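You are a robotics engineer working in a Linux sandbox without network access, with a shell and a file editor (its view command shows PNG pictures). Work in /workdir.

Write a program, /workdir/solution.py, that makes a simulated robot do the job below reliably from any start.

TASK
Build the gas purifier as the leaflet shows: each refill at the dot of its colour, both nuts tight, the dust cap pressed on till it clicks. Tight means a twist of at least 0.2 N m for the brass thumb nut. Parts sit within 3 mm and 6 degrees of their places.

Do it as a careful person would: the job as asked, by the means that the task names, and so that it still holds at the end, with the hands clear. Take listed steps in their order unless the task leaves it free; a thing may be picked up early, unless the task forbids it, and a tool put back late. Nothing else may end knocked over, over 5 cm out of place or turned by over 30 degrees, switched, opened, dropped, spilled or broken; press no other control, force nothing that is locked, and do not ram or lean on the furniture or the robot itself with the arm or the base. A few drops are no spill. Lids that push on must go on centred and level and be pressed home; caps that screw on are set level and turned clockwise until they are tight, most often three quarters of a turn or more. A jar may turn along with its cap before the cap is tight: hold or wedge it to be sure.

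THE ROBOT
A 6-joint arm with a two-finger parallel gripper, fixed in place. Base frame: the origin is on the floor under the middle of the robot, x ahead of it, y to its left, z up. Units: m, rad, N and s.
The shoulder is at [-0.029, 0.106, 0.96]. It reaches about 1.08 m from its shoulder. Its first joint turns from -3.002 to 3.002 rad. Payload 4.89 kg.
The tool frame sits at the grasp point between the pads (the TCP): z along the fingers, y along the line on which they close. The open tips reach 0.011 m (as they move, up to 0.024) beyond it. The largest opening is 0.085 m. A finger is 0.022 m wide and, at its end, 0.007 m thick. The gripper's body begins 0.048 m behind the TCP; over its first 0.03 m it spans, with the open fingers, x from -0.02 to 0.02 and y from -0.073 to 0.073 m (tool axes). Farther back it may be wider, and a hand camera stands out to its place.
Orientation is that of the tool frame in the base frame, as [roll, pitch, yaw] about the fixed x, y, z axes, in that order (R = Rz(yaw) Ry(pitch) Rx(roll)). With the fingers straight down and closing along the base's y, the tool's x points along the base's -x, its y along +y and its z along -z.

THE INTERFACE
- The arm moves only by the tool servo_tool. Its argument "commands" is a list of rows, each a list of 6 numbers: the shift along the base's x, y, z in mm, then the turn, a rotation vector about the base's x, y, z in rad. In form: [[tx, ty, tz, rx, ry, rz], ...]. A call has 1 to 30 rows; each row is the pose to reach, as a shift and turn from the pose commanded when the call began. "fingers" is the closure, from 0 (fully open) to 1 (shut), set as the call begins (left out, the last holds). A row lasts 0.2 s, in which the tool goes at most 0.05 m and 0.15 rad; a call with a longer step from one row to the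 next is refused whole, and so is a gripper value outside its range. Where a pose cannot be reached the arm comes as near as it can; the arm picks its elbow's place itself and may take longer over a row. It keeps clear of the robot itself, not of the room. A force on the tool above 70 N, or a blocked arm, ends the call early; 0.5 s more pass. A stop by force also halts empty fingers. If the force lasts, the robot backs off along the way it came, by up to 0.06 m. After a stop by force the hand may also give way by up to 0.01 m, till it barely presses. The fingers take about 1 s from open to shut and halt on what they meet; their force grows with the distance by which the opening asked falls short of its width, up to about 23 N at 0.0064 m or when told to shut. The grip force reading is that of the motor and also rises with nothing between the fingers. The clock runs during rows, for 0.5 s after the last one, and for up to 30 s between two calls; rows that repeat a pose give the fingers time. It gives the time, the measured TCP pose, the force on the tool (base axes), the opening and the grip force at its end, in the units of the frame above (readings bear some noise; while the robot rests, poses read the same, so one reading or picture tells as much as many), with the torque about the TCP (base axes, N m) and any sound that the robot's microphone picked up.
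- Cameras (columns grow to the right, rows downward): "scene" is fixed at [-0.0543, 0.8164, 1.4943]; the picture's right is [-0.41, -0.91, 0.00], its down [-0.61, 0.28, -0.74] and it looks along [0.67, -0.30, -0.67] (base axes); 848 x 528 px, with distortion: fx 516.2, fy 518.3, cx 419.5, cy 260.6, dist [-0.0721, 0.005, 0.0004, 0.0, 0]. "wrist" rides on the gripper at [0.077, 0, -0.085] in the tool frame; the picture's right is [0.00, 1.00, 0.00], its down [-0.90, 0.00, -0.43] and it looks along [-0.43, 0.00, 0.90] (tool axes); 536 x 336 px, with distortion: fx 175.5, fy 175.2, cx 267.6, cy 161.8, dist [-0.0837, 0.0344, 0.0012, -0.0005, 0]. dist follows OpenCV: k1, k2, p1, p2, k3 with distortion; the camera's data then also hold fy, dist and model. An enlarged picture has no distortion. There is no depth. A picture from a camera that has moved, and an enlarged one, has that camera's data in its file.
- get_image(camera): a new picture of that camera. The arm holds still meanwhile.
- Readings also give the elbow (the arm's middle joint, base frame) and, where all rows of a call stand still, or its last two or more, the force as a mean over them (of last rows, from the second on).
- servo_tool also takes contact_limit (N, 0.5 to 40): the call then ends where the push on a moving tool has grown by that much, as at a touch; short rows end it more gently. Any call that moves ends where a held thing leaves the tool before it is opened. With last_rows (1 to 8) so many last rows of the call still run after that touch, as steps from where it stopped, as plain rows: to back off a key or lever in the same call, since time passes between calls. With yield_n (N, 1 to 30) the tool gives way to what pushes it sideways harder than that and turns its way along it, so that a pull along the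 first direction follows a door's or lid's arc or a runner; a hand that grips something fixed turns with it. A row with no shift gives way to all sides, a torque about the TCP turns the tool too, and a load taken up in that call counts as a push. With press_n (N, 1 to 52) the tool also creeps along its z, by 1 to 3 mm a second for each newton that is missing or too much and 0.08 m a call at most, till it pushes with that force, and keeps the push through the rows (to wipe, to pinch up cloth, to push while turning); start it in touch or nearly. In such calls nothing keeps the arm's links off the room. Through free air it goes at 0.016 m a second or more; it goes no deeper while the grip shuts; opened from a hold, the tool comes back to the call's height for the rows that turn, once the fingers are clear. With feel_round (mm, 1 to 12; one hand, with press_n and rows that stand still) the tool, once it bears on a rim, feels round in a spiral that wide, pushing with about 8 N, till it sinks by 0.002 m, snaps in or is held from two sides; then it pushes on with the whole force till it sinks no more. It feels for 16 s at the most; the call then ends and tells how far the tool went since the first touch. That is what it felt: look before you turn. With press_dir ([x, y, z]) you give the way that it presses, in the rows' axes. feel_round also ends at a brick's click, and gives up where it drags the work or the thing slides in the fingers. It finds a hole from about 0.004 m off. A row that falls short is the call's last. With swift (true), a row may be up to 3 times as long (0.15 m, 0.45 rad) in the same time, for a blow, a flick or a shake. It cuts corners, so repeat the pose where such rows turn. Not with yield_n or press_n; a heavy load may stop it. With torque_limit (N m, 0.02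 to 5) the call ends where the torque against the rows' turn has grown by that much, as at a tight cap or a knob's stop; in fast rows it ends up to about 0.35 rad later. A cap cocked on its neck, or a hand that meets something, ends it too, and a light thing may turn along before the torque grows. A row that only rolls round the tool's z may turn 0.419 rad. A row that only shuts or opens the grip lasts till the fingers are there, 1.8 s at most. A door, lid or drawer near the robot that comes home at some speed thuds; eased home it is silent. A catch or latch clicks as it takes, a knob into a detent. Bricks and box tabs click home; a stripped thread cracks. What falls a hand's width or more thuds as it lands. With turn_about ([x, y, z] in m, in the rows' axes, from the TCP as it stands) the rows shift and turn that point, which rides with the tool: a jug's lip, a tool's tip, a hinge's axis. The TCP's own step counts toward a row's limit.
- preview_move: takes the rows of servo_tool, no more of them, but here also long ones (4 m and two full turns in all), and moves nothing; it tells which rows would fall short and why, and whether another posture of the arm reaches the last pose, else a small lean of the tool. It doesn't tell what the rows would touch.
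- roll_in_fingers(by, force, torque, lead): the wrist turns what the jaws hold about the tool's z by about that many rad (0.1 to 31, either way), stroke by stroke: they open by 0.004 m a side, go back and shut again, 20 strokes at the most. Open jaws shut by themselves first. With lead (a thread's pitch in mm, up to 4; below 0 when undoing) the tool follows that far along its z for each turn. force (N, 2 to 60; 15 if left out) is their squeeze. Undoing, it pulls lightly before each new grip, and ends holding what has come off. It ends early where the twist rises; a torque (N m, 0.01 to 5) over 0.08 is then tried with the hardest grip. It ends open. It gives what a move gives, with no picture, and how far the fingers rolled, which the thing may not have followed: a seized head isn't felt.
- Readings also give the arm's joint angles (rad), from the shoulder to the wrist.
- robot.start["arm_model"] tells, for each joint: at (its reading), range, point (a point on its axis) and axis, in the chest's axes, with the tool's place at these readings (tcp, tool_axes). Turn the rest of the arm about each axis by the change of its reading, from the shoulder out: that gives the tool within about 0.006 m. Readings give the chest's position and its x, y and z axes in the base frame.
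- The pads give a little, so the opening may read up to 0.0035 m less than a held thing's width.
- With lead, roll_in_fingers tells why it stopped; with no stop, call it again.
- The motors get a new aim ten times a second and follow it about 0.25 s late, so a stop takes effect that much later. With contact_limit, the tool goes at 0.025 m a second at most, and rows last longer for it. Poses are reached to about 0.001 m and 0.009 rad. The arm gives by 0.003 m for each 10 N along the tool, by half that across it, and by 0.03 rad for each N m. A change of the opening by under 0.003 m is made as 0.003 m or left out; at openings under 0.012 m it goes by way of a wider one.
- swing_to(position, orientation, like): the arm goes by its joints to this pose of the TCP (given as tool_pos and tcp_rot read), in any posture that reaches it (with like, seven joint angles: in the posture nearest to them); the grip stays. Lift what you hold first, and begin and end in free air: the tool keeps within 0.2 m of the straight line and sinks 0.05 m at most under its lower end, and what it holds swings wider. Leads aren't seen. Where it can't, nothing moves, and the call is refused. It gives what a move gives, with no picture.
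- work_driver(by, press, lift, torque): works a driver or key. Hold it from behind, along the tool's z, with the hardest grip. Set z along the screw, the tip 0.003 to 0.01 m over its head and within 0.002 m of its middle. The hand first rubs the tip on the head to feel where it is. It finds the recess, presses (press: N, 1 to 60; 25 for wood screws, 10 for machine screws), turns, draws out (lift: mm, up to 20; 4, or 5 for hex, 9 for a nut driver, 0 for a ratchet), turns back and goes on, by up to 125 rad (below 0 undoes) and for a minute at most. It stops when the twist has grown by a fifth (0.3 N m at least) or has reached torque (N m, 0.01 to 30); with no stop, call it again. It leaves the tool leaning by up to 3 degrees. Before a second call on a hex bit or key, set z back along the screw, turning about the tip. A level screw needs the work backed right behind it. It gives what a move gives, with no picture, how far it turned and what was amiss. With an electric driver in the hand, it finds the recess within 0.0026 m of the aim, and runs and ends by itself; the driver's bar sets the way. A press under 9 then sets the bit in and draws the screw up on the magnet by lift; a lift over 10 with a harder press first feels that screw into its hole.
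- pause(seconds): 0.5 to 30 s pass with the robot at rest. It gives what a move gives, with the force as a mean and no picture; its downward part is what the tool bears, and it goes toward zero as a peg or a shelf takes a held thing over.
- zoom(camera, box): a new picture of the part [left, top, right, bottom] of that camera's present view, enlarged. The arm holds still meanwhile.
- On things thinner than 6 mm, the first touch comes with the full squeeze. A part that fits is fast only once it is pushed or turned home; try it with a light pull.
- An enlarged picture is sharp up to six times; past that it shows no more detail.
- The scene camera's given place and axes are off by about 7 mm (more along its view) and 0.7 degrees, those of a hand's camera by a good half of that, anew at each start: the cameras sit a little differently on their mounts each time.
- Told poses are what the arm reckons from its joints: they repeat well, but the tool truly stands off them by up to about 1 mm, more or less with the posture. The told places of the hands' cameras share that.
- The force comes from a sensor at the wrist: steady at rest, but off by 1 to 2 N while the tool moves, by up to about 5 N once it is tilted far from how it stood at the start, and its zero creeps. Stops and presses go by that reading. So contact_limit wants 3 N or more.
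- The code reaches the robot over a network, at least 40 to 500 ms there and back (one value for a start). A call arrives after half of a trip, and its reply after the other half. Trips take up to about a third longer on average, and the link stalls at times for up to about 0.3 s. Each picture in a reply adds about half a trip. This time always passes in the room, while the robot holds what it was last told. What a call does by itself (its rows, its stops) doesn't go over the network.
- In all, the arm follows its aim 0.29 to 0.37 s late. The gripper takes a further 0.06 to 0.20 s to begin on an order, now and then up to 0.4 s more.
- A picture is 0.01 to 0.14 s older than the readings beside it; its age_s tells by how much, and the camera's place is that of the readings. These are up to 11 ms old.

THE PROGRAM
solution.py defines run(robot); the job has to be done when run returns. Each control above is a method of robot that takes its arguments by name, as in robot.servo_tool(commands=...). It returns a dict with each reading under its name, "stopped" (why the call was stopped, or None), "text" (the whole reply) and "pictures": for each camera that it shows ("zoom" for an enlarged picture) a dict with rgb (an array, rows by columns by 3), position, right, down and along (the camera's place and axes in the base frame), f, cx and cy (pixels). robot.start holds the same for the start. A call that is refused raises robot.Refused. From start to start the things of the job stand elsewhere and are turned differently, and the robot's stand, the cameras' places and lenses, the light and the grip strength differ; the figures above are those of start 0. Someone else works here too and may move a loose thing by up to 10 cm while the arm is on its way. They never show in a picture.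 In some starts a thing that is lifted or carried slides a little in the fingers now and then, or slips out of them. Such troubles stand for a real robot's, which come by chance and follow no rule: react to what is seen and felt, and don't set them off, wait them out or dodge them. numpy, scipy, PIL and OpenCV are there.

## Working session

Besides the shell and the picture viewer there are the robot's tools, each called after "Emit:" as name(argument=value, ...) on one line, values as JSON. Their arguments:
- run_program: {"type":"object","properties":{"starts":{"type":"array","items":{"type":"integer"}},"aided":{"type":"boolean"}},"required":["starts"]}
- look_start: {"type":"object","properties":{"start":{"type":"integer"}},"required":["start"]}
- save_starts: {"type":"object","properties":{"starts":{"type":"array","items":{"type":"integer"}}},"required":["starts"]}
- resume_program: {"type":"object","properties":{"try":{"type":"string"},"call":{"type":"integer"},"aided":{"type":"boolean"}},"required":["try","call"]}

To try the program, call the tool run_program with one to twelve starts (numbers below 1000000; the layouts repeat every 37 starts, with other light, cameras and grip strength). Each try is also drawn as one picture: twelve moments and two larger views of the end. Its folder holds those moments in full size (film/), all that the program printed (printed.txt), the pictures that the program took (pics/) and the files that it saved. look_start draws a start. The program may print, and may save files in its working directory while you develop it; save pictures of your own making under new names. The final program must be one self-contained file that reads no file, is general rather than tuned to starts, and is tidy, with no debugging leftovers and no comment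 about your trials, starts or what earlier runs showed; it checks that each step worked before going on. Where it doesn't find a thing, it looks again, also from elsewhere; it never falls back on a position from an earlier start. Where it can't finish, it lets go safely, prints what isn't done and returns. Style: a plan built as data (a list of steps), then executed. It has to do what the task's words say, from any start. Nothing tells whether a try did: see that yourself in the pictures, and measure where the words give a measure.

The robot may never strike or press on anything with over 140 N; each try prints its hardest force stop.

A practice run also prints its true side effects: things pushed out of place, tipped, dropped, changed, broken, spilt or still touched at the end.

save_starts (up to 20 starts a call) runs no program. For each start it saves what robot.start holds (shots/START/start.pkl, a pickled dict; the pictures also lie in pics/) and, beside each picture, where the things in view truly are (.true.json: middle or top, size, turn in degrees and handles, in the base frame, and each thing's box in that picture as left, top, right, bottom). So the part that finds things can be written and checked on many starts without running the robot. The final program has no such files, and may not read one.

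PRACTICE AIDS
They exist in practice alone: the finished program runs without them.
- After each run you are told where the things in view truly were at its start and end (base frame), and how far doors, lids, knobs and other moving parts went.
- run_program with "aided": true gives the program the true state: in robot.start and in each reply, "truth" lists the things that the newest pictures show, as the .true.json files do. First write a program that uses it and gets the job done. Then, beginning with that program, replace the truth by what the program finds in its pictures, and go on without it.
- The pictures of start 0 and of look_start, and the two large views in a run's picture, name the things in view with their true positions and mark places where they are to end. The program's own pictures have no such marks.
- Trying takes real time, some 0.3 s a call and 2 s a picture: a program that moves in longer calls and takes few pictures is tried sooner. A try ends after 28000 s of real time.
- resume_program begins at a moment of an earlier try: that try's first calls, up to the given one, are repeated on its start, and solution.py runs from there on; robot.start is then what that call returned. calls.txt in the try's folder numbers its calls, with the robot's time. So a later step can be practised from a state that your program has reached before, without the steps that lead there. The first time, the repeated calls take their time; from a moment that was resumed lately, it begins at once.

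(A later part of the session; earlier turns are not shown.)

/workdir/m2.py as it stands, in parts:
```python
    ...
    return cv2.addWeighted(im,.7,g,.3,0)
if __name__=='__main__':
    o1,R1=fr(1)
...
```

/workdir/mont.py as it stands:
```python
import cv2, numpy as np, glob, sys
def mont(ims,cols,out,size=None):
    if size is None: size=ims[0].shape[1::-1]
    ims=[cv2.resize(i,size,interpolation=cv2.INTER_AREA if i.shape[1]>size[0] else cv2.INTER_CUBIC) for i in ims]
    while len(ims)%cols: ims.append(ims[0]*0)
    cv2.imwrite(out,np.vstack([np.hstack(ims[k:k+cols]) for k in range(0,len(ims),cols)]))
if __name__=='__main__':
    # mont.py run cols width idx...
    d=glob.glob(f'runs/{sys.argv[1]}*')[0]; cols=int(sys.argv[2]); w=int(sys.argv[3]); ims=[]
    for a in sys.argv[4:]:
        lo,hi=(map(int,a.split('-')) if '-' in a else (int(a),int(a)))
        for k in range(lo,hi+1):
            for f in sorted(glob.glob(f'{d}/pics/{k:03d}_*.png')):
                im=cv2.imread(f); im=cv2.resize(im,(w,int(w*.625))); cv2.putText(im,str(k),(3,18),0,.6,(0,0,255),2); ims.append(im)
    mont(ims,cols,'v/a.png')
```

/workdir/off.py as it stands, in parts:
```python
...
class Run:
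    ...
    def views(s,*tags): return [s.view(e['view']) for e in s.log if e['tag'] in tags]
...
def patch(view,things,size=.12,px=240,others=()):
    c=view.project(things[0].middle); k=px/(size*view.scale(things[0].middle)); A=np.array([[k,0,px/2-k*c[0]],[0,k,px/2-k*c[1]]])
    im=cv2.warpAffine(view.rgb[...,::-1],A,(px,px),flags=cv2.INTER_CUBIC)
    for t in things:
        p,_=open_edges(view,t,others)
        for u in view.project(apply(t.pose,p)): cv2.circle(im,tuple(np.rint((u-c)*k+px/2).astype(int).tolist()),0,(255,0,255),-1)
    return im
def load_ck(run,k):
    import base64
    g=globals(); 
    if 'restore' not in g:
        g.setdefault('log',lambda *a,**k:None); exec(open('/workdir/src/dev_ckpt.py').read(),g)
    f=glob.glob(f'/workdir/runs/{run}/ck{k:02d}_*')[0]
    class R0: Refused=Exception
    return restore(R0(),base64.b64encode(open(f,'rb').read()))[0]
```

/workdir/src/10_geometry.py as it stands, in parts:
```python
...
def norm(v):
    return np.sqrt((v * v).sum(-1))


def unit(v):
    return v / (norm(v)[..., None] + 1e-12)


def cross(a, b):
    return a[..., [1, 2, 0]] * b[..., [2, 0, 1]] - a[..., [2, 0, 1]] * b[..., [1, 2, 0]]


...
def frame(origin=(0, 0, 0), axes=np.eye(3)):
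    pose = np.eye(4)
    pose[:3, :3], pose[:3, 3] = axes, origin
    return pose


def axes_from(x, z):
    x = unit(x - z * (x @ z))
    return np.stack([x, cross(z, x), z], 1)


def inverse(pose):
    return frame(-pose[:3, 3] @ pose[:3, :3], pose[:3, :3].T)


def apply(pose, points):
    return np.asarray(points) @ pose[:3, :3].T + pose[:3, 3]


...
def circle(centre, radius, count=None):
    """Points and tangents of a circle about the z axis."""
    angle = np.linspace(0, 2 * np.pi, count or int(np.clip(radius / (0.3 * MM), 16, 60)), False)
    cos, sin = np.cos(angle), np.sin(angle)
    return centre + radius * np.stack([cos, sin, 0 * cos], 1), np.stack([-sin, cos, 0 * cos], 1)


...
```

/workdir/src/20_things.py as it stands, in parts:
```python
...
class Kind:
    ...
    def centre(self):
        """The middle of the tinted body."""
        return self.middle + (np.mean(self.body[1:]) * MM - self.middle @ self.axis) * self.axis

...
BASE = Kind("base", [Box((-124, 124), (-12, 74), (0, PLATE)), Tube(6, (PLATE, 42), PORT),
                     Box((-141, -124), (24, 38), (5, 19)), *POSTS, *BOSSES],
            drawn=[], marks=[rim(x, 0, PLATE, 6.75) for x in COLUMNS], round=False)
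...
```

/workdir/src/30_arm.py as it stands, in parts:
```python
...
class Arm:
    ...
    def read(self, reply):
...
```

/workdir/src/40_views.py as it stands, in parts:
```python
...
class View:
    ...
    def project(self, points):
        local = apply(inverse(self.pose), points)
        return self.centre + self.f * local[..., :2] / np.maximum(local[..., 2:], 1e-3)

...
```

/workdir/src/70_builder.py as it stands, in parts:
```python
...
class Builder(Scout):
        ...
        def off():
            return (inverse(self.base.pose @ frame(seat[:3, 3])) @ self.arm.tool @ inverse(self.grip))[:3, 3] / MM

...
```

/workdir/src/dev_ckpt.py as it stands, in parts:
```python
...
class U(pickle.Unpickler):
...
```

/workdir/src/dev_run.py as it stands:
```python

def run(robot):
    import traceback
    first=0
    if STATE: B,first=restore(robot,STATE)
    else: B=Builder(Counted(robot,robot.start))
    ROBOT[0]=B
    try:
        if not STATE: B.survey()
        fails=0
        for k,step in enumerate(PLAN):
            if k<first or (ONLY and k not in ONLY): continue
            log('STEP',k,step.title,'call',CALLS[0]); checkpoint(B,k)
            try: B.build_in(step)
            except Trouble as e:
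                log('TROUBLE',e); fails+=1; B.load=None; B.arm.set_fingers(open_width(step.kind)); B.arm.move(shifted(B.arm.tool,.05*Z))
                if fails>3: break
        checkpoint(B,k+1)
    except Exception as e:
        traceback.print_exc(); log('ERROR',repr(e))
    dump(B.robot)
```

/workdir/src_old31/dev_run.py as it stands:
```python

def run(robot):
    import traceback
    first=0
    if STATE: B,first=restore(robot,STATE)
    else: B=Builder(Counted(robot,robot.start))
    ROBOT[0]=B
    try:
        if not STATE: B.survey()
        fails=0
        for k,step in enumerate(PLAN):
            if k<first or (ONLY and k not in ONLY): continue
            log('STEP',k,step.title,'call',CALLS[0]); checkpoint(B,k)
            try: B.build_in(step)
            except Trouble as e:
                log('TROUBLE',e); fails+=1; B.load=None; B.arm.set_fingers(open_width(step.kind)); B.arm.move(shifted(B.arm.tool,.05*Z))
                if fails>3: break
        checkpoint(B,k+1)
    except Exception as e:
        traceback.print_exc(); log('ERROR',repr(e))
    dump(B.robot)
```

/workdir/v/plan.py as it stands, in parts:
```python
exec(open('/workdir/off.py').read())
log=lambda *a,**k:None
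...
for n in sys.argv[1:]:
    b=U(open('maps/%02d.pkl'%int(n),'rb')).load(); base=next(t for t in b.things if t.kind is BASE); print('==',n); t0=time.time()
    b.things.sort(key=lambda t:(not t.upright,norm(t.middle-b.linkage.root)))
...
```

```bash
cd /workdir && timeout 560 python3 v/plan.py 3 0 1 5 8 22 24
```

```text
== 3
  black refill at its dot      tilt   0 low -1.6 r 0.84 STAGE cost 8.6 grip -45 hand 45->45 6.7s
  black refill at its dot      tilt   0 low  0.0 r 0.59 cost 0.8 grip 0 [ 0.  0. 70.]
  sleeve at the black dot      tilt  90 low -3.8 r 0.96 STAGE cost 0.1 grip 45 hand 45->45 0.2s
  sleeve at the black dot      tilt   0 low  0.0 r 0.65 cost 1.5 grip 0 [ 0.  0. 99.]
  23s
== 0
  sleeve at the green dot      tilt   0 low  1.5 r 0.99 STAGE cost 0.0 grip -45 hand 45->45 0.2s
  sleeve at the green dot      tilt   0 low  0.0 r 0.74 cost 1.6 grip 0 [ 0.  0. 99.]
  sleeve at the black dot      tilt   0 low -0.3 r 1.02 STAGE cost 0.0 grip -45 hand 45->45 0.3s
  sleeve at the black dot      tilt   0 low  0.0 r 0.74 cost 1.8 grip 0 [ 0.  0. 99.]
  6s
== 1
  dust cap on the port         tilt   0 low  7.4 r 0.74 cost 9.8 grip -15 [ 5.  0. 29.]
  sleeve at the black dot      tilt   0 low -0.2 r 0.98 STAGE cost 0.0 grip -45 hand 45->45 0.3s
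  sleeve at the black dot      tilt   0 low  0.0 r 0.71 cost 1.8 grip 0 [ 0.  0. 99.]
  head at the green dot        tilt  25 low  7.7 r 0.81 STAGE cost 8.9 grip -35 hand 27->35 4.8s
  head at the green dot        tilt   0 low  0.0 r 0.60 cost 0.7 grip 0 [ 0.  0. 33.]
  thumb nut at the black end   tilt  90 low -2.0 r 0.80 NO GRIP
  13s
== 5
  green refill at its dot      tilt   0 low  4.5 r 0.91 cost 8.6 grip -15 [ 3.  0. 77.]
  black refill at its dot      tilt   0 low -6.2 r 0.85 NO GRIP
  15s
== 8
  green refill at its dot      tilt  90 low  0.0 r 0.92 NO GRIP
  black refill at its dot      tilt  28 low -1.1 r 0.93 STAGE cost 2.6 grip -45 hand 17->45 1.2s
  black refill at its dot      tilt   0 low  0.0 r 0.57 cost 1.0 grip 0 [ 0.  0. 70.]
  sleeve at the black dot      tilt   0 low  1.1 r 0.95 STAGE cost 0.0 grip -45 hand 45->45 0.5s
  sleeve at the black dot      tilt   0 low  0.0 r 0.56 cost 1.9 grip 0 [ 0.  0. 99.]
  8s
== 22
  blue refill at its dot       tilt  90 low -1.7 r 0.82 STAGE cost 5.3 grip -45 hand 45->45 0.4s
  blue refill at its dot       tilt   0 low  0.0 r 0.80 cost 0.8 grip -5 [ 1.  0. 70.]
  sleeve at the black dot      tilt  90 low -0.8 r 0.89 STAGE cost 0.7 grip 55 hand 35->55 0.2s
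  sleeve at the black dot      tilt   0 low  0.0 r 0.59 cost 1.6 grip 0 [ 0.  0. 99.]
  6s
== 24
  blue refill at its dot       tilt  90 low -0.9 r 0.86 NO GRIP
  black refill at its dot      tilt  90 low  5.1 r 0.92 NO GRIP
  5s
```

```bash
cd /workdir && cat > v/mapview.py <<'E'
exec(open('/workdir/off.py').read())
log=lambda *a,**k:None
exec(open('/workdir/src/dev_ckpt.py').read())
def topview(b,centre,half=.2,px=480):
    im=np.full((px,px,3),255,np.uint8); out=unit((centre-b.linkage.root)*[1,1,0]); zone=frame(np.r_[centre[:2],b.top],axes_from(cross(out,Z),Z))
    def put(pts,col=None,r=1):
        L=apply(inverse(zone),pts); L=L[np.argsort(L[:,2])]
        for p in L:
            c=col or tuple(int(x) for x in cv2.applyColorMap(np.uint8([[np.clip(p[2]/.25*255,0,255)]]),cv2.COLORMAP_JET)[0,0])
            cv2.circle(im,(int(px/2+p[0]/half*px/2),int(px/2-p[1]/half*px/2)),r,c,-1)
    put(b.bare,(200,255,200),3); put(b.boards,(180,180,180),2); put(b.clutter,None,2)
    for t in b.things: put(apply(t.pose,t.kind.skin),(0,0,0) if 'refill' not in t.kind.name else (200,0,200))
    return im
if __name__=='__main__':
  ims=[]
  for a in sys.argv[1:]:
    n,run,name=a.split(':'); b=U(open('maps/%02d.pkl'%int(n),'rb')).load(); t=[t for t in b.things if t.kind.name.startswith(name)][-1]
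    R=Run('%s_start%s'%(run,n)); vs=R.views('near','far'); v=min(vs,key=lambda v:norm(v.project(t.middle)-v.size/2))
    ims+=[topview(b,t.middle),patch(v,[t]+[x for x in b.things if x is not t and x.kind is not BASE],.3,480)]
  mont(ims,4,'v/a.png')
E
timeout 300 python3 v/mapview.py 1:031:thumb 5:031:black 8:011:green 24:011:blue 3:011:black 22:011:blue
```

```text
(no output)
```

View /workdir/v/a.png

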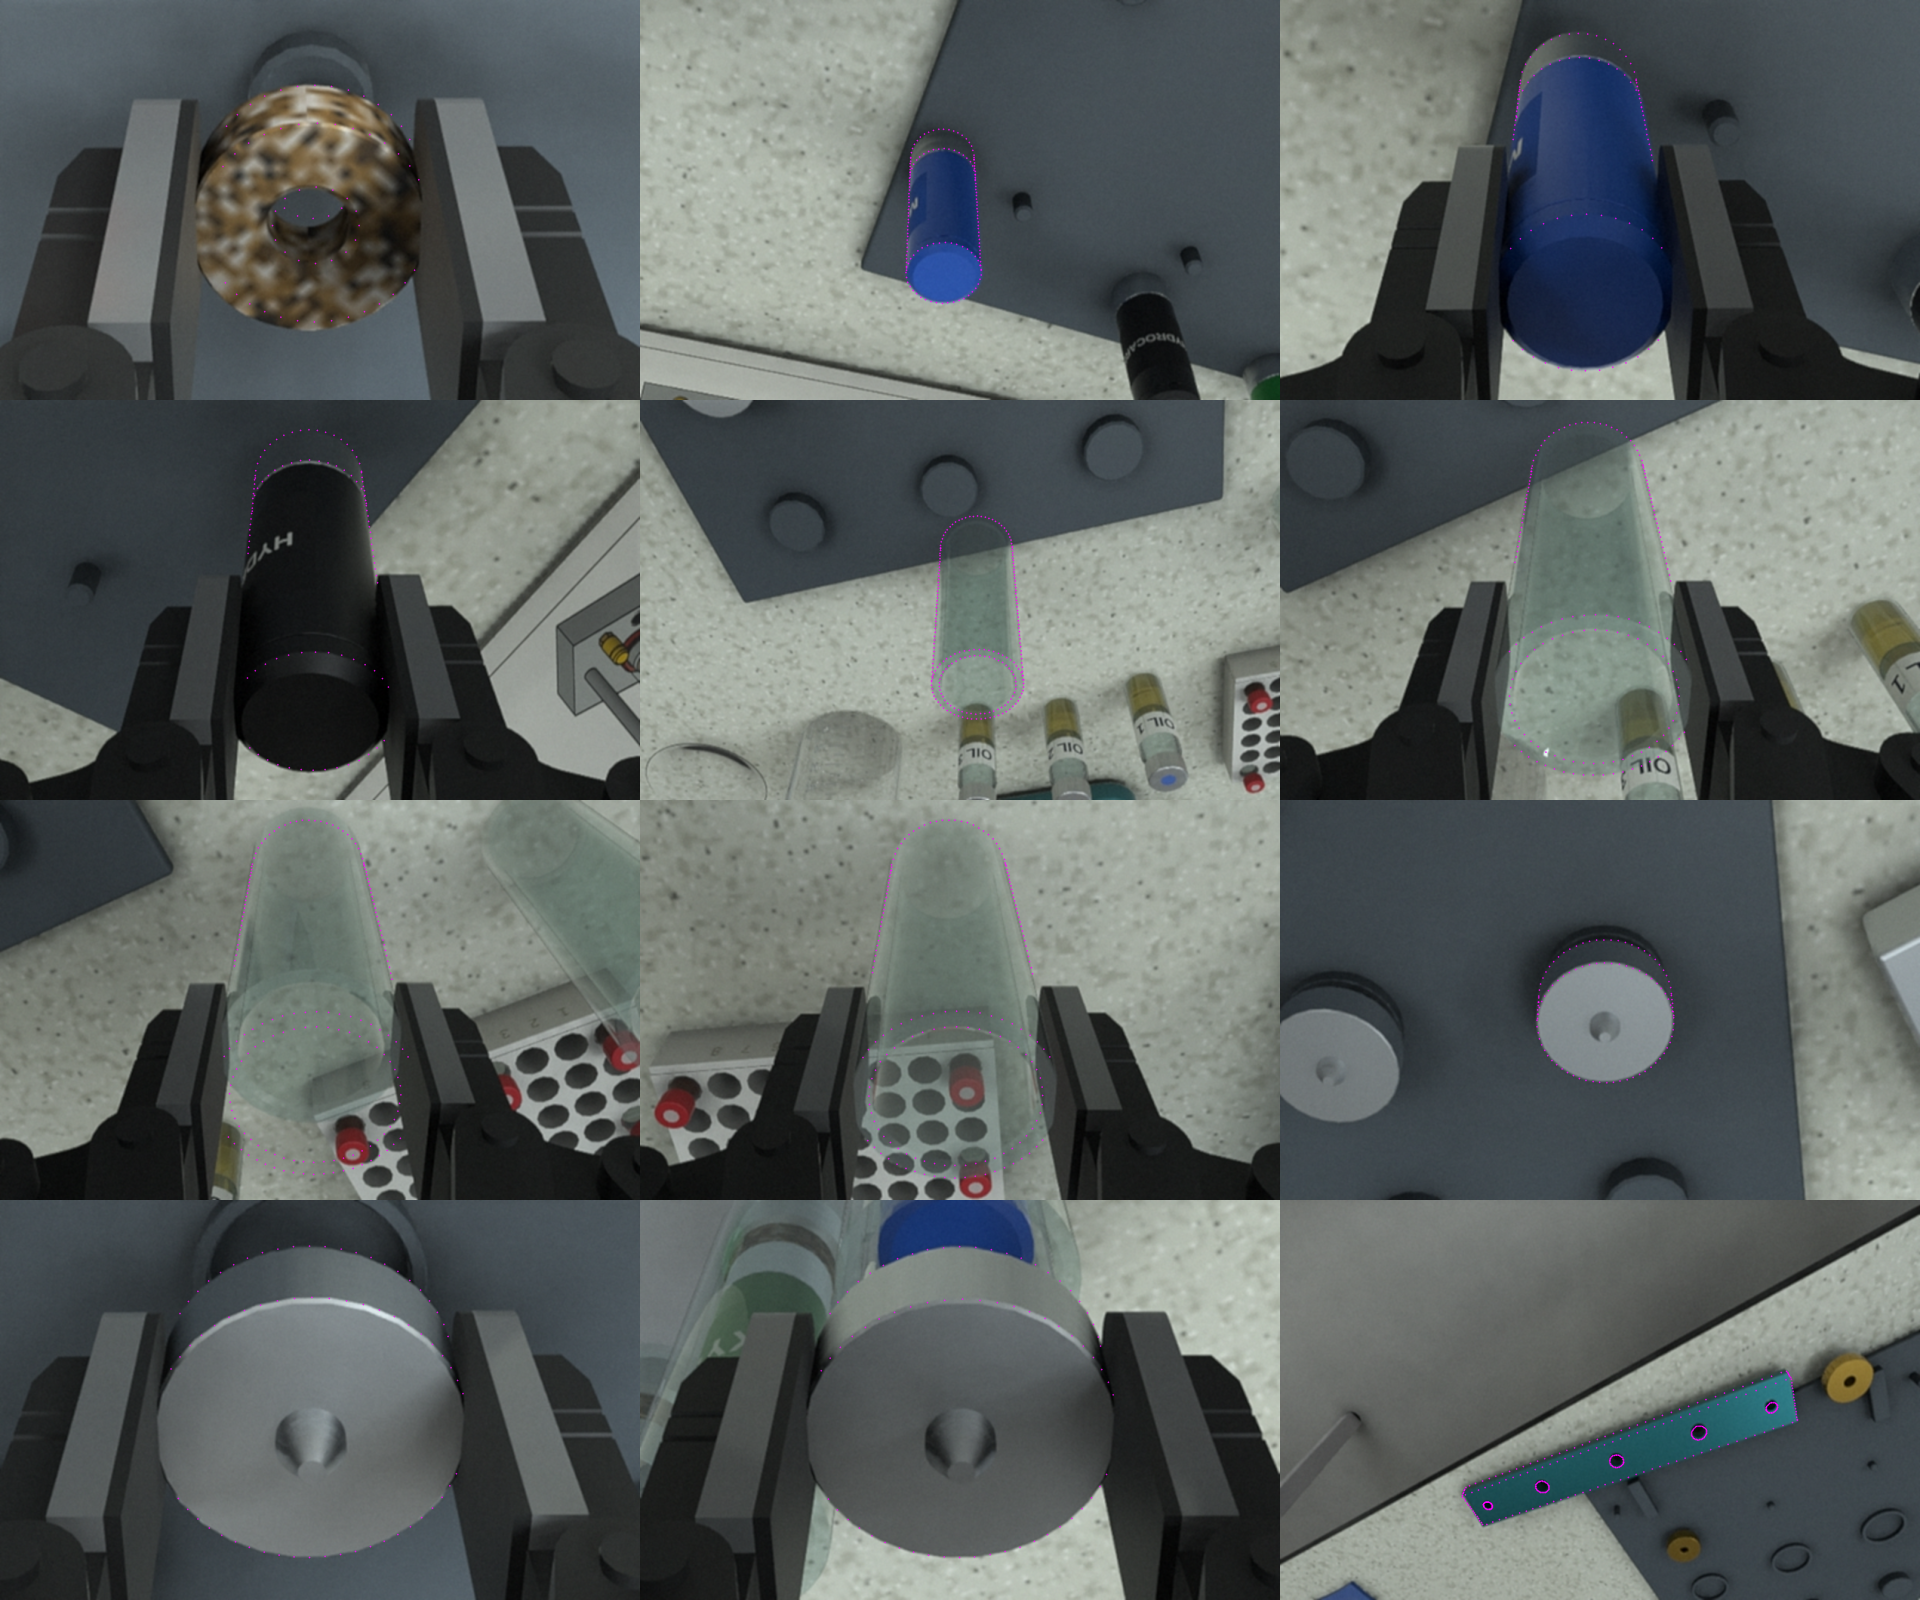

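```bash
cd /workdir && ls && wc -l src/* && cat build.sh dev.sh
```

```text
build.sh
dev.sh
g.py
lg.sh
m1.py
m2.py
m3.py
maps
mont.py
mz.py
off.py
pics
rect.py
runs
shots
show.py
solution.py
src
src_old31
start0
t1.py
v
  194 src/10_geometry.py
  153 src/20_things.py
  162 src/30_arm.py
  124 src/40_views.py
  118 src/45_fitting.py
  210 src/50_planning.py
   99 src/55_depth.py
   34 src/60_finding.py
  151 src/62_search.py
  162 src/65_scout.py
  152 src/70_builder.py
   18 src/80_plan.py
   66 src/dev_aided.py
   34 src/dev_ckpt.py
   39 src/dev_collect.py
   21 src/dev_log.py
   21 src/dev_run.py
   37 src/dev_survey.py
   59 src/dev_x.py
   45 src/explore_lib.py
 1899 total
#!/bin/bash
cd /workdir; cat src/[1-8]*.py "$@" > solution.py; python3 -c "import ast;ast.parse(open('solution.py').read())"
#!/bin/bash
# dev.sh [RUNDIR STEP|-] [ONLY python expr] [runfile]
cd /workdir; : > /tmp/dev_state.py
if [ -n "$1" ] && [ "$1" != "-" ]; then f=$(ls runs/$1/ck$(printf %02d $2)_*); echo "STATE='$(base64 -w0 $f)'" >> /tmp/dev_state.py; echo $f; fi
[ -n "$3" ] && echo "ONLY=$3" >> /tmp/dev_state.py
./build.sh src/dev_log.py src/dev_ckpt.py /tmp/dev_state.py ${4:-src/dev_run.py}
```

```bash
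cd /workdir && cat src/10_geometry.py src/20_things.py src/30_arm.py
```

```text
"""Builds the gas purifier in the order of its leaflet.

The job is a list of steps (PLAN). For each step the part is found with the cameras, gripped,
measured in the fingers, set in place by sight and touch, and checked there.
"""
from dataclasses import dataclass, field
from functools import cached_property, lru_cache

import cv2
import numpy as np
from scipy import ndimage
from scipy.spatial import KDTree
from scipy.spatial.transform import Rotation

MM = 0.001
DEG = np.pi / 180
X, Y, Z = np.eye(3)


class Trouble(Exception):
    """An action did not go as it should."""


# ---------------------------------------------------------------------------------------------
# Geometry
# ---------------------------------------------------------------------------------------------

def norm(v):
    return np.sqrt((v * v).sum(-1))


def unit(v):
    return v / (norm(v)[..., None] + 1e-12)


def cross(a, b):
    return a[..., [1, 2, 0]] * b[..., [2, 0, 1]] - a[..., [2, 0, 1]] * b[..., [1, 2, 0]]


def wrap(angle):
    return (angle + np.pi) % (2 * np.pi) - np.pi


def heading(angle):
    return np.array([np.cos(angle), np.sin(angle), 0.0])


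def bearing(v):
    return np.arctan2(v[1], v[0])


def angle_between(a, b):
    return np.arctan2(norm(cross(a, b)), a @ b)


def turn(vector):
    return cv2.Rodrigues(np.asarray(vector, float))[0]


def turn_vector(matrix):
    return Rotation.from_matrix(matrix).as_rotvec()


def swing(a, b):
    """The least turn that takes the direction a to b."""
    axis = cross(a, b)
    if norm(axis) < 1e-9:
        axis = cross(a, X if abs(a[0]) < 0.9 else Y)
    return turn(unit(axis) * angle_between(a, b))


def frame(origin=(0, 0, 0), axes=np.eye(3)):
    pose = np.eye(4)
    pose[:3, :3], pose[:3, 3] = axes, origin
    return pose


def axes_from(x, z):
    x = unit(x - z * (x @ z))
    return np.stack([x, cross(z, x), z], 1)


def inverse(pose):
    return frame(-pose[:3, 3] @ pose[:3, :3], pose[:3, :3].T)


def apply(pose, points):
    return np.asarray(points) @ pose[:3, :3].T + pose[:3, 3]


def shifted(pose, by):
    return frame(pose[:3, 3] + by, pose[:3, :3])


def turned(pose, rotation, about):
    return frame(about + rotation @ (pose[:3, 3] - about), rotation @ pose[:3, :3])


def circle(centre, radius, count=None):
    """Points and tangents of a circle about the z axis."""
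    angle = np.linspace(0, 2 * np.pi, count or int(np.clip(radius / (0.3 * MM), 16, 60)), False)
    cos, sin = np.cos(angle), np.sin(angle)
    return centre + radius * np.stack([cos, sin, 0 * cos], 1), np.stack([-sin, cos, 0 * cos], 1)


def line(start, end):
    """Points and tangents of a straight line."""
    count = int(np.clip(norm(end - start) / (2 * MM), 2, 40))
    points = start + ((np.arange(count) + 0.5) / count)[:, None] * (end - start)
    return points, np.tile(unit(end - start), (count, 1))


def slab(start, step, half):
    """Where the rays start + t * step enter and leave the range from -half to half."""
    step = np.where(np.abs(step) < 1e-9, 1e-9, step)
    a, b = (-half - start) / step, (half - start) / step
    return np.minimum(a, b), np.maximum(a, b)


class Box:
    """A box, given by its ranges in mm, turned about its middle."""

    def __init__(self, x, y, z, rotation=(0, 0, 0)):
        ranges = np.array([x, y, z]) * MM
        self.pose = frame(ranges.mean(1), turn(rotation))
        self.half = np.abs(ranges[:, 1] - ranges[:, 0]) / 2
        self.back = inverse(self.pose)
        self.corners = apply(self.pose, (np.indices((2, 2, 2)).reshape(3, 8).T * 2 - 1) * self.half)

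    def distance(self, points):
        out = np.abs(apply(self.back, points)) - self.half
        return norm(np.maximum(out, 0)) + np.minimum(out.max(-1), 0)

    def blocks(self, points, eye, margin):
        start = apply(self.back, points)
        enter, leave = slab(start, apply(self.back, eye) - start, self.half + margin)
        return np.minimum(leave.min(-1), 1) > np.maximum(enter.max(-1), 0)

    def edges(self, eye):
        return [line(self.corners[a], self.corners[a | bit])
                for a in range(8) for bit in (1, 2, 4) if not a & bit]

    def skin(self, spacing):
        grids = [np.linspace(-h, h, int(np.ceil(2 * h / spacing)) + 1) for h in self.half]
        points = np.stack(np.meshgrid(*grids), -1).reshape(-1, 3)
        return apply(self.pose, points[np.isclose(np.abs(points), self.half).any(1)])


class Tube:
    """An upright cylinder, with a bore or without; sizes in mm."""

    def __init__(self, radius, z, at=(0, 0), bore=0):
        self.radius, self.bore = radius * MM, bore * MM
        self.middle = np.array([*at, (z[0] + z[1]) / 2]) * MM
        self.half = (z[1] - z[0]) / 2 * MM
        self.corners = np.concatenate([circle(self.middle + s * self.half * Z, self.radius, 16)[0]
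                                       for s in (-1, 1)])

    def distance(self, points):
        local = points - self.middle
        out = np.stack([norm(local[..., :2]) - self.radius, np.abs(local[..., 2]) - self.half], -1)
        return norm(np.maximum(out, 0)) + np.minimum(out.max(-1), 0)

    def blocks(self, points, eye, margin):
        start, step = points - self.middle, eye - points
        speed = (step[:, :2] ** 2).sum(1) + 1e-12
        nearest = -(start[:, :2] * step[:, :2]).sum(1) / speed
        miss = norm(start[:, :2] + nearest[:, None] * step[:, :2])

        def within(radius):
            width = np.sqrt(np.maximum(radius ** 2 - miss ** 2, 0) / speed)
            return nearest - width, nearest + width

        enter, leave = slab(start[:, 2], step[:, 2], self.half + margin)
        near, far = within(self.radius + margin)
        enter, leave = np.maximum(np.maximum(enter, near), 0), np.minimum(np.minimum(leave, far), 1)
        near, far = within(max(self.bore - margin, 0) if self.bore else 0)
        return (leave > enter) & ((enter < near) | (leave > far))

    def edges(self, eye):
        ends = [self.middle - self.half * Z, self.middle + self.half * Z]
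        found = [circle(end, r) for end in ends for r in (self.radius, self.bore) if r]
        level = (eye - self.middle) * [1, 1, 0]
        if norm(level) > 1.05 * self.radius:
            for side in (-1, 1):
                angle = bearing(level) + side * np.arccos(self.radius / norm(level))
                found.append(line(*(end + self.radius * heading(angle) for end in ends)))
        return found

    def skin(self, spacing):
        heights = np.linspace(-self.half, self.half, int(np.ceil(2 * self.half / spacing)) + 1)
        count = int(2 * np.pi * self.radius / spacing) + 6
        return np.concatenate([circle(self.middle + z * Z, self.radius, count)[0] for z in heights])



# ---------------------------------------------------------------------------------------------
# The things on the bench
# ---------------------------------------------------------------------------------------------

def ramp(value, low, high):
    return np.clip((value - low) / (high - low), 0, 1)


def hue(angle, spread, weakest, strongest=9):
    """A rule that rates a pixel by the angle and the strength of its redness and blueness."""
    def rule(light, red, blue):
        off, strength = np.abs(wrap(np.arctan2(blue, red) - angle * DEG)) / DEG, np.hypot(red, blue)
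        return (ramp(off, 1.3 * spread, 0.7 * spread) * ramp(strength, 0.7 * weakest, 1.3 * weakest)
                * ramp(strength, 1.15 * strongest, 0.85 * strongest))
    return rule


BLUE, GREEN, TEAL, RED = hue(122, 22, 0.35), hue(215, 20, 0.33), hue(170, 18, 0.35), hue(-6, 18, 0.35)
BRONZE, BRASS, YELLOW = hue(-45, 28, 0.09, 0.42), hue(-70, 16, 0.36, 0.92), hue(-82, 12, 0.82)


def black_tint(light, red, blue):
    return ramp(light, -0.8, -1.15) * ramp(np.hypot(red, blue - 0.07), 0.25, 0.12)


def glass_tint(light, red, blue):
    return ramp(-red - 0.55 * blue, 0.025, 0.075) * ramp(np.hypot(red, blue), 0.3, 0.2)


def steel_tint(light, red, blue):
    return ramp(light, -0.8, -0.4) * ramp(blue, 0.015, 0.045) * ramp(np.hypot(red, blue), 0.2, 0.13)




@dataclass(frozen=True)
class Hold:
    """How a part is gripped from above, in mm and degrees."""
    width: float
    pinch: float            # the height on its axis that lies between the pads
    bite: float             # how far the fingertips reach past that
    tilt: float             # how far the hand may lean


@dataclass(eq=False)
class Kind:
    """A sort of thing. Its frame has the origin under its middle and z upward, as it is built in."""
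    name: str
    solids: list
    hold: Hold = None
    tint: object = None
    body: tuple = None      # radius and range of the cylinder that bears the tint, in mm
    skirt: float = 0        # how far the thing goes on below that cylinder, in mm
    drawn: list = None
    marks: list = ()
    channels: np.ndarray = field(default_factory=lambda: np.eye(3) / np.sqrt(3))
    clear: bool = False
    either_end: bool = False
    round: bool = True

    @cached_property
    def corners(self):
        return np.concatenate([solid.corners for solid in self.solids])

    @cached_property
    def middle(self):
        return (self.corners.min(0) + self.corners.max(0)) / 2

    @cached_property
    def extent(self):
        return norm(self.corners - self.middle).max()

    @cached_property
    def height(self):
        return self.corners[:, 2].max()

    @cached_property
    def axis(self):
        return Z if self.round else X

    @cached_property
    def centre(self):
        """The middle of the tinted body."""
        return self.middle + (np.mean(self.body[1:]) * MM - self.middle @ self.axis) * self.axis

    @cached_property
    def skin(self):
        return np.concatenate([solid.skin(5 * MM) for solid in self.solids])

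    def distance(self, points):
        return np.min([solid.distance(points) for solid in self.solids], 0)

    def edges(self, eye):
        solids = self.solids if self.drawn is None else self.drawn
        return [edge for solid in solids for edge in solid.edges(eye)] + list(self.marks)


@dataclass(eq=False)
class Thing:
    kind: Kind
    pose: np.ndarray
    built_in: bool = False

    @property
    def middle(self):
        return apply(self.pose, self.kind.middle)

    @property
    def corners(self):
        return apply(self.pose, self.kind.corners)

    @property
    def upright(self):
        return (abs(self.pose[2, 2]) if self.kind.either_end else self.pose[2, 2]) > 0.85

    def near_line(self, other, eye):
        ray = unit(other.middle - eye)
        return norm(cross(self.middle - eye, ray)) < self.kind.extent + other.kind.extent


def rim(x, y, z, radius):
    return circle(np.array([x, y, z]) * MM, radius * MM, 40)


PLATE, BOSS_TOP, SPIGOT_TOP, STUD_TOP = 26, 40, 61, 175
COLUMNS, ROW, PORT = (-60, 0, 60), 34, (92, 2)
DOTS = np.array([(x, 0, PLATE) for x in COLUMNS]) * MM
POSTS = [solid for x in (-108, 108)
         for solid in (Tube(6, (PLATE, 146), (x, ROW)), Tube(3, (146, STUD_TOP), (x, ROW)))]
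BOSSES = [solid for x in COLUMNS for solid in (Tube(13.7, (PLATE, BOSS_TOP - 2), (x, ROW)),
                                               Tube(4, (BOSS_TOP - 2, SPIGOT_TOP), (x, ROW)))]
BASE = Kind("base", [Box((-124, 124), (-12, 74), (0, PLATE)), Tube(6, (PLATE, 42), PORT),
                     Box((-141, -124), (24, 38), (5, 19)), *POSTS, *BOSSES],
            drawn=[], marks=[rim(x, 0, PLATE, 6.75) for x in COLUMNS], round=False)

CAP = Kind("dust cap", [Tube(7.5, (0, 15))], Hold(15, 10, 5, 15), YELLOW, (7.5, 0, 16))
RING = Kind("seal ring", [Tube(20, (0, 5), bore=14.5)], Hold(39.5, 2.5, 0.7, 0), RED, (20, 0, 5), either_end=True)
FRIT = Kind("frit", [Tube(12.4, (0, 9), bore=4.2)], Hold(24.5, 5, 3.5, 5), BRONZE, (12.4, 0, 9),
            drawn=[Tube(12.4, (0.8, 8.2), bore=4.2)], either_end=True)
REFILLS = [Kind(f"{colour} refill", [Tube(12, (0, 69)), Tube(10, (69, 72))], Hold(24, 58, 12, 15), tint, (12, 14, 72), 14,
                drawn=[Tube(12, (0, 14)), Tube(12, (14, 68.7))], marks=[rim(0, 0, 72, 10)])
           for colour, tint in (("blue", BLUE), ("green", GREEN), ("black", black_tint))]
SLEEVE = Kind("sleeve", [Tube(18, (0, 102.5), bore=15)], Hold(35.5, 88, 12, 15), glass_tint, (18, 0, 102.5),
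              drawn=[Tube(18, (0.8, 101.7), bore=15.3)], channels=np.array([(0.4, 0.4, 0.4), (-2.2, 3.4, -1.2)]).T,
              clear=True, either_end=True)
HEAD = Kind("sleeve head", [Tube(14, (0, 8)), Tube(18, (8, 20)), Tube(2, (20, 28))], Hold(35.5, 14, 4, 5),
            steel_tint, (18, 8, 20), 3, drawn=[Tube(18, (8, 20))])
BAR = Kind("clamp bar", [Box((-122, 122), (-15, 15), (0, 12))], Hold(30, 6, 4, 0), TEAL, (15, -122, 122),
           marks=[rim(x, 0, 12, 3.5 if abs(x) > 100 else 5) for x in (-108, *COLUMNS, 108)], round=False)
NUT = Kind("thumb nut", [Tube(6, (0, 4)), Tube(14, (4, 14), bore=3.3)], Hold(28, 9, 4, 0), BRASS, (14, 4, 14),
           drawn=[Tube(14, (4, 14), bore=3.3)])

# ---------------------------------------------------------------------------------------------
# The arm and the hand
# ---------------------------------------------------------------------------------------------

FULL_OPENING = 85 * MM
ROW_SHIFT, ROW_TURN, ROW_ROLL = 48 * MM, 0.145, 0.4
LINK_RADIUS = 48 * MM
FINGERS_AND_PALM = 11


def fingertip(opening):
    """How far the fingertips reach beyond the TCP."""
    return np.sqrt((57.15 * MM) ** 2 - (opening / 2 - 5.2 * MM) ** 2) - 32.4 * MM


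def link(start, end, half_width):
    """A finger's link between two (y, z) points, in mm."""
    start, end = np.array(start), np.array(end)
    (y, z), half = (start + end) / 2, norm(end - start) / 2 + 4
    return Box((-half_width, half_width), (y - half, y + half), (z - 6, z + 6),
               bearing(end - start) * X)


@lru_cache(None)
def hand_solids(opening_mm):
    """The hand in the tool frame: fingers and palm first, then the body and the camera."""
    half, tip = opening_mm / 2, fingertip(opening_mm * MM) / MM
    knuckle_y, knuckle_z = (np.interp(opening_mm, (0, 38, 85), v)
                            for v in ((57, 62, 63.5), (-65, -75, -89)))
    solids = []
    for s in (-1, 1):
        solids += [Box((-11, 11), (s * half, s * (half + 7)), (tip - 38, tip)),
                   Box((-8, 8), (s * (half + 7), s * (half + 13.5)), (tip - 45, tip - 6)),
                   link((s * (half + 7.5), tip - 44), (s * (half + 26), tip - 50), 14),
                   link((s * (half + 26), tip - 50), (s * knuckle_y, knuckle_z), 14),
                   link((s * 12.7, -79), (s * (half + 7.5), tip - 44), 19)]
    return solids + [Box((-15, 15), (-42, 42), (-103, -50)),
                     Tube(38, (-190, -103)),
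                     Box((-55, -31), (-15, 15), (-123, -85)),
                     Box((34, 74), (-6, 6), (-121, -110), -25 * DEG * Y),
                     Box((68, 94), (-14, 14), (-114, -87), -25 * DEG * Y)]


@lru_cache(None)
def hand_corners(opening_mm):
    return np.concatenate([solid.corners for solid in hand_solids(opening_mm)])


class Linkage:
    """The arm's inverse kinematics, in the elbow-up posture in which it starts."""

    def __init__(self, start):
        model = start["arm_model"]
        point, across = np.array(model["point"]), np.array(model["axis"][1])

        def gap(a, b):
            return norm(cross(b - a, across))

        self.root = point[0] + start["chest position"]
        self.upper, self.fore = gap(point[1], point[3]), gap(point[3], point[4])
        self.offset, self.wrist = (point[5] - point[0]) @ across, abs((point[6] - point[5]) @ model["axis"][5])
        self.hand = abs((model["tcp"] - point[5]) @ model["axis"][6])
        self.roll_limit = model["range"][6][1] - 0.1

    def solve(self, tool):
        """(first joint, last joint, points along the arm), or None where the pose is out of reach."""
        x, z = tool[:3, 0], tool[:3, 2]
        centre = tool[:3, 3] - self.hand * z - self.root
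        if norm(centre[:2]) < 0.27:
            return None
        first = bearing(centre) - np.arcsin(self.offset / norm(centre[:2]))
        out, across = heading(first), heading(first + np.pi / 2)
        if abs(z @ across) > 0.9:
            return None
        pivot = unit(cross(z, across))
        wrist = centre - self.wrist * pivot - self.offset * across
        span = norm(wrist)
        last = np.arctan2(-x @ cross(z, pivot), -x @ pivot)
        if not 0.25 < span < self.upper + self.fore - 12 * MM or abs(last) > self.roll_limit:
            return None
        lean = np.arctan2(wrist @ out, wrist[2]) - np.arccos(
            (self.upper ** 2 + span ** 2 - self.fore ** 2) / (2 * self.upper * span))
        elbow = self.upper * (np.sin(lean) * out + np.cos(lean) * Z)
        knee = wrist + self.offset * across
        bones = [(elbow, wrist), (wrist - 0.02 * across, knee), (knee - 0.02 * pivot, centre),
                 (centre - 0.02 * z, centre + 0.03 * z)]
        points = [a + (b - a) * np.arange(count + 1)[:, None] / count for (a, b), count in zip(bones, (16, 6, 5, 2))]
        return first, last, np.concatenate(points) + self.root

    def blend(self, start, end):
        """The straight way between two poses, as a function; the wrist keeps within its range."""
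        leans = [swing(-Z, pose[:3, 2]) for pose in (start, end)]
        spins = [bearing(lean.T @ pose[:3, 0]) for lean, pose in zip(leans, (start, end))]
        spin = wrap(spins[1] - spins[0])
        a, b = self.solve(start), self.solve(end)
        if a and b:
            spin += 2 * np.pi * np.round((b[0] - a[0] - b[1] + a[1] - spin) / (2 * np.pi))
        lean_a, lean_b = (turn_vector(lean) for lean in leans)

        def at(s):
            axes = turn(lean_a + s * (lean_b - lean_a)) @ axes_from(heading(spins[0] + s * spin), -Z)
            return frame(start[:3, 3] + s * (end[:3, 3] - start[:3, 3]), axes)

        return at, norm(end[:3, 3] - start[:3, 3]), np.hypot(spin, norm(lean_b - lean_a)) * 1.05

    def rows(self, way, shift=ROW_SHIFT, rotation=ROW_TURN):
        """Poses along a list of waypoints, a row's length apart at most."""
        poses = []
        for start, end in zip(way, way[1:]):
            at, length, angle = self.blend(start, end)
            count = int(np.ceil(max(length / shift, angle / rotation) - 1e-6))
            poses += [at(k / count) for k in range(1, count + 1)]
        return poses or way[-1:]


class Arm:
    """Moves the robot and keeps its latest readings."""

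    def __init__(self, robot):
        self.robot = robot
        self.linkage = Linkage(robot.start)
        self.sounds = []
        self.read(robot.start)

    def read(self, reply):
        self.reply = reply
        self.tool = frame(reply["tool_pos"], Rotation.from_euler("xyz", reply["tcp_rot"]).as_matrix())
        self.opening = reply["opening"]
        self.force, self.torque = np.array(reply["contact_force"]), np.array(reply["torque"])
        self.sounds += [text for text in reply["text"].splitlines() if text.startswith("heard")]
        if "heard" in reply["text"]: log("heard", self.sounds[-1])
        return reply["stopped"]

    def run_rows(self, poses, opening=None, **options):
        """Goes through the poses; returns why it stopped early, or None."""
        if opening is not None:
            options["fingers"] = float(np.clip(1 - opening / FULL_OPENING, 0, 1))
        origin = self.tool
        for first in range(0, len(poses), 30):
            batch = poses[first:first + 30]
            commands = [[*((pose - origin)[:3, 3] / MM).tolist(),
                         *turn_vector(pose[:3, :3] @ origin[:3, :3].T).tolist()] for pose in batch]
            stopped = self.read(self.robot.servo_tool(commands=commands, **options))
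            if stopped:
                return stopped
            origin = batch[-1]
        return None

    def move(self, *way, shift=ROW_SHIFT, rest=1, **options):
        poses = self.linkage.rows([self.tool, *way], shift)
        return self.run_rows(poses + poses[-1:] * rest, **options)

    def roll(self, angle, step=ROW_ROLL, **options):
        """Turns the hand about its own axis."""
        count = int(np.ceil(abs(angle) / step))
        poses = [self.tool @ frame(axes=turn(angle * k / count * Z)) for k in range(1, count + 1)]
        return self.run_rows(poses + poses[-1:], **options)

    def set_fingers(self, opening):
        return self.run_rows([self.tool], opening)
```

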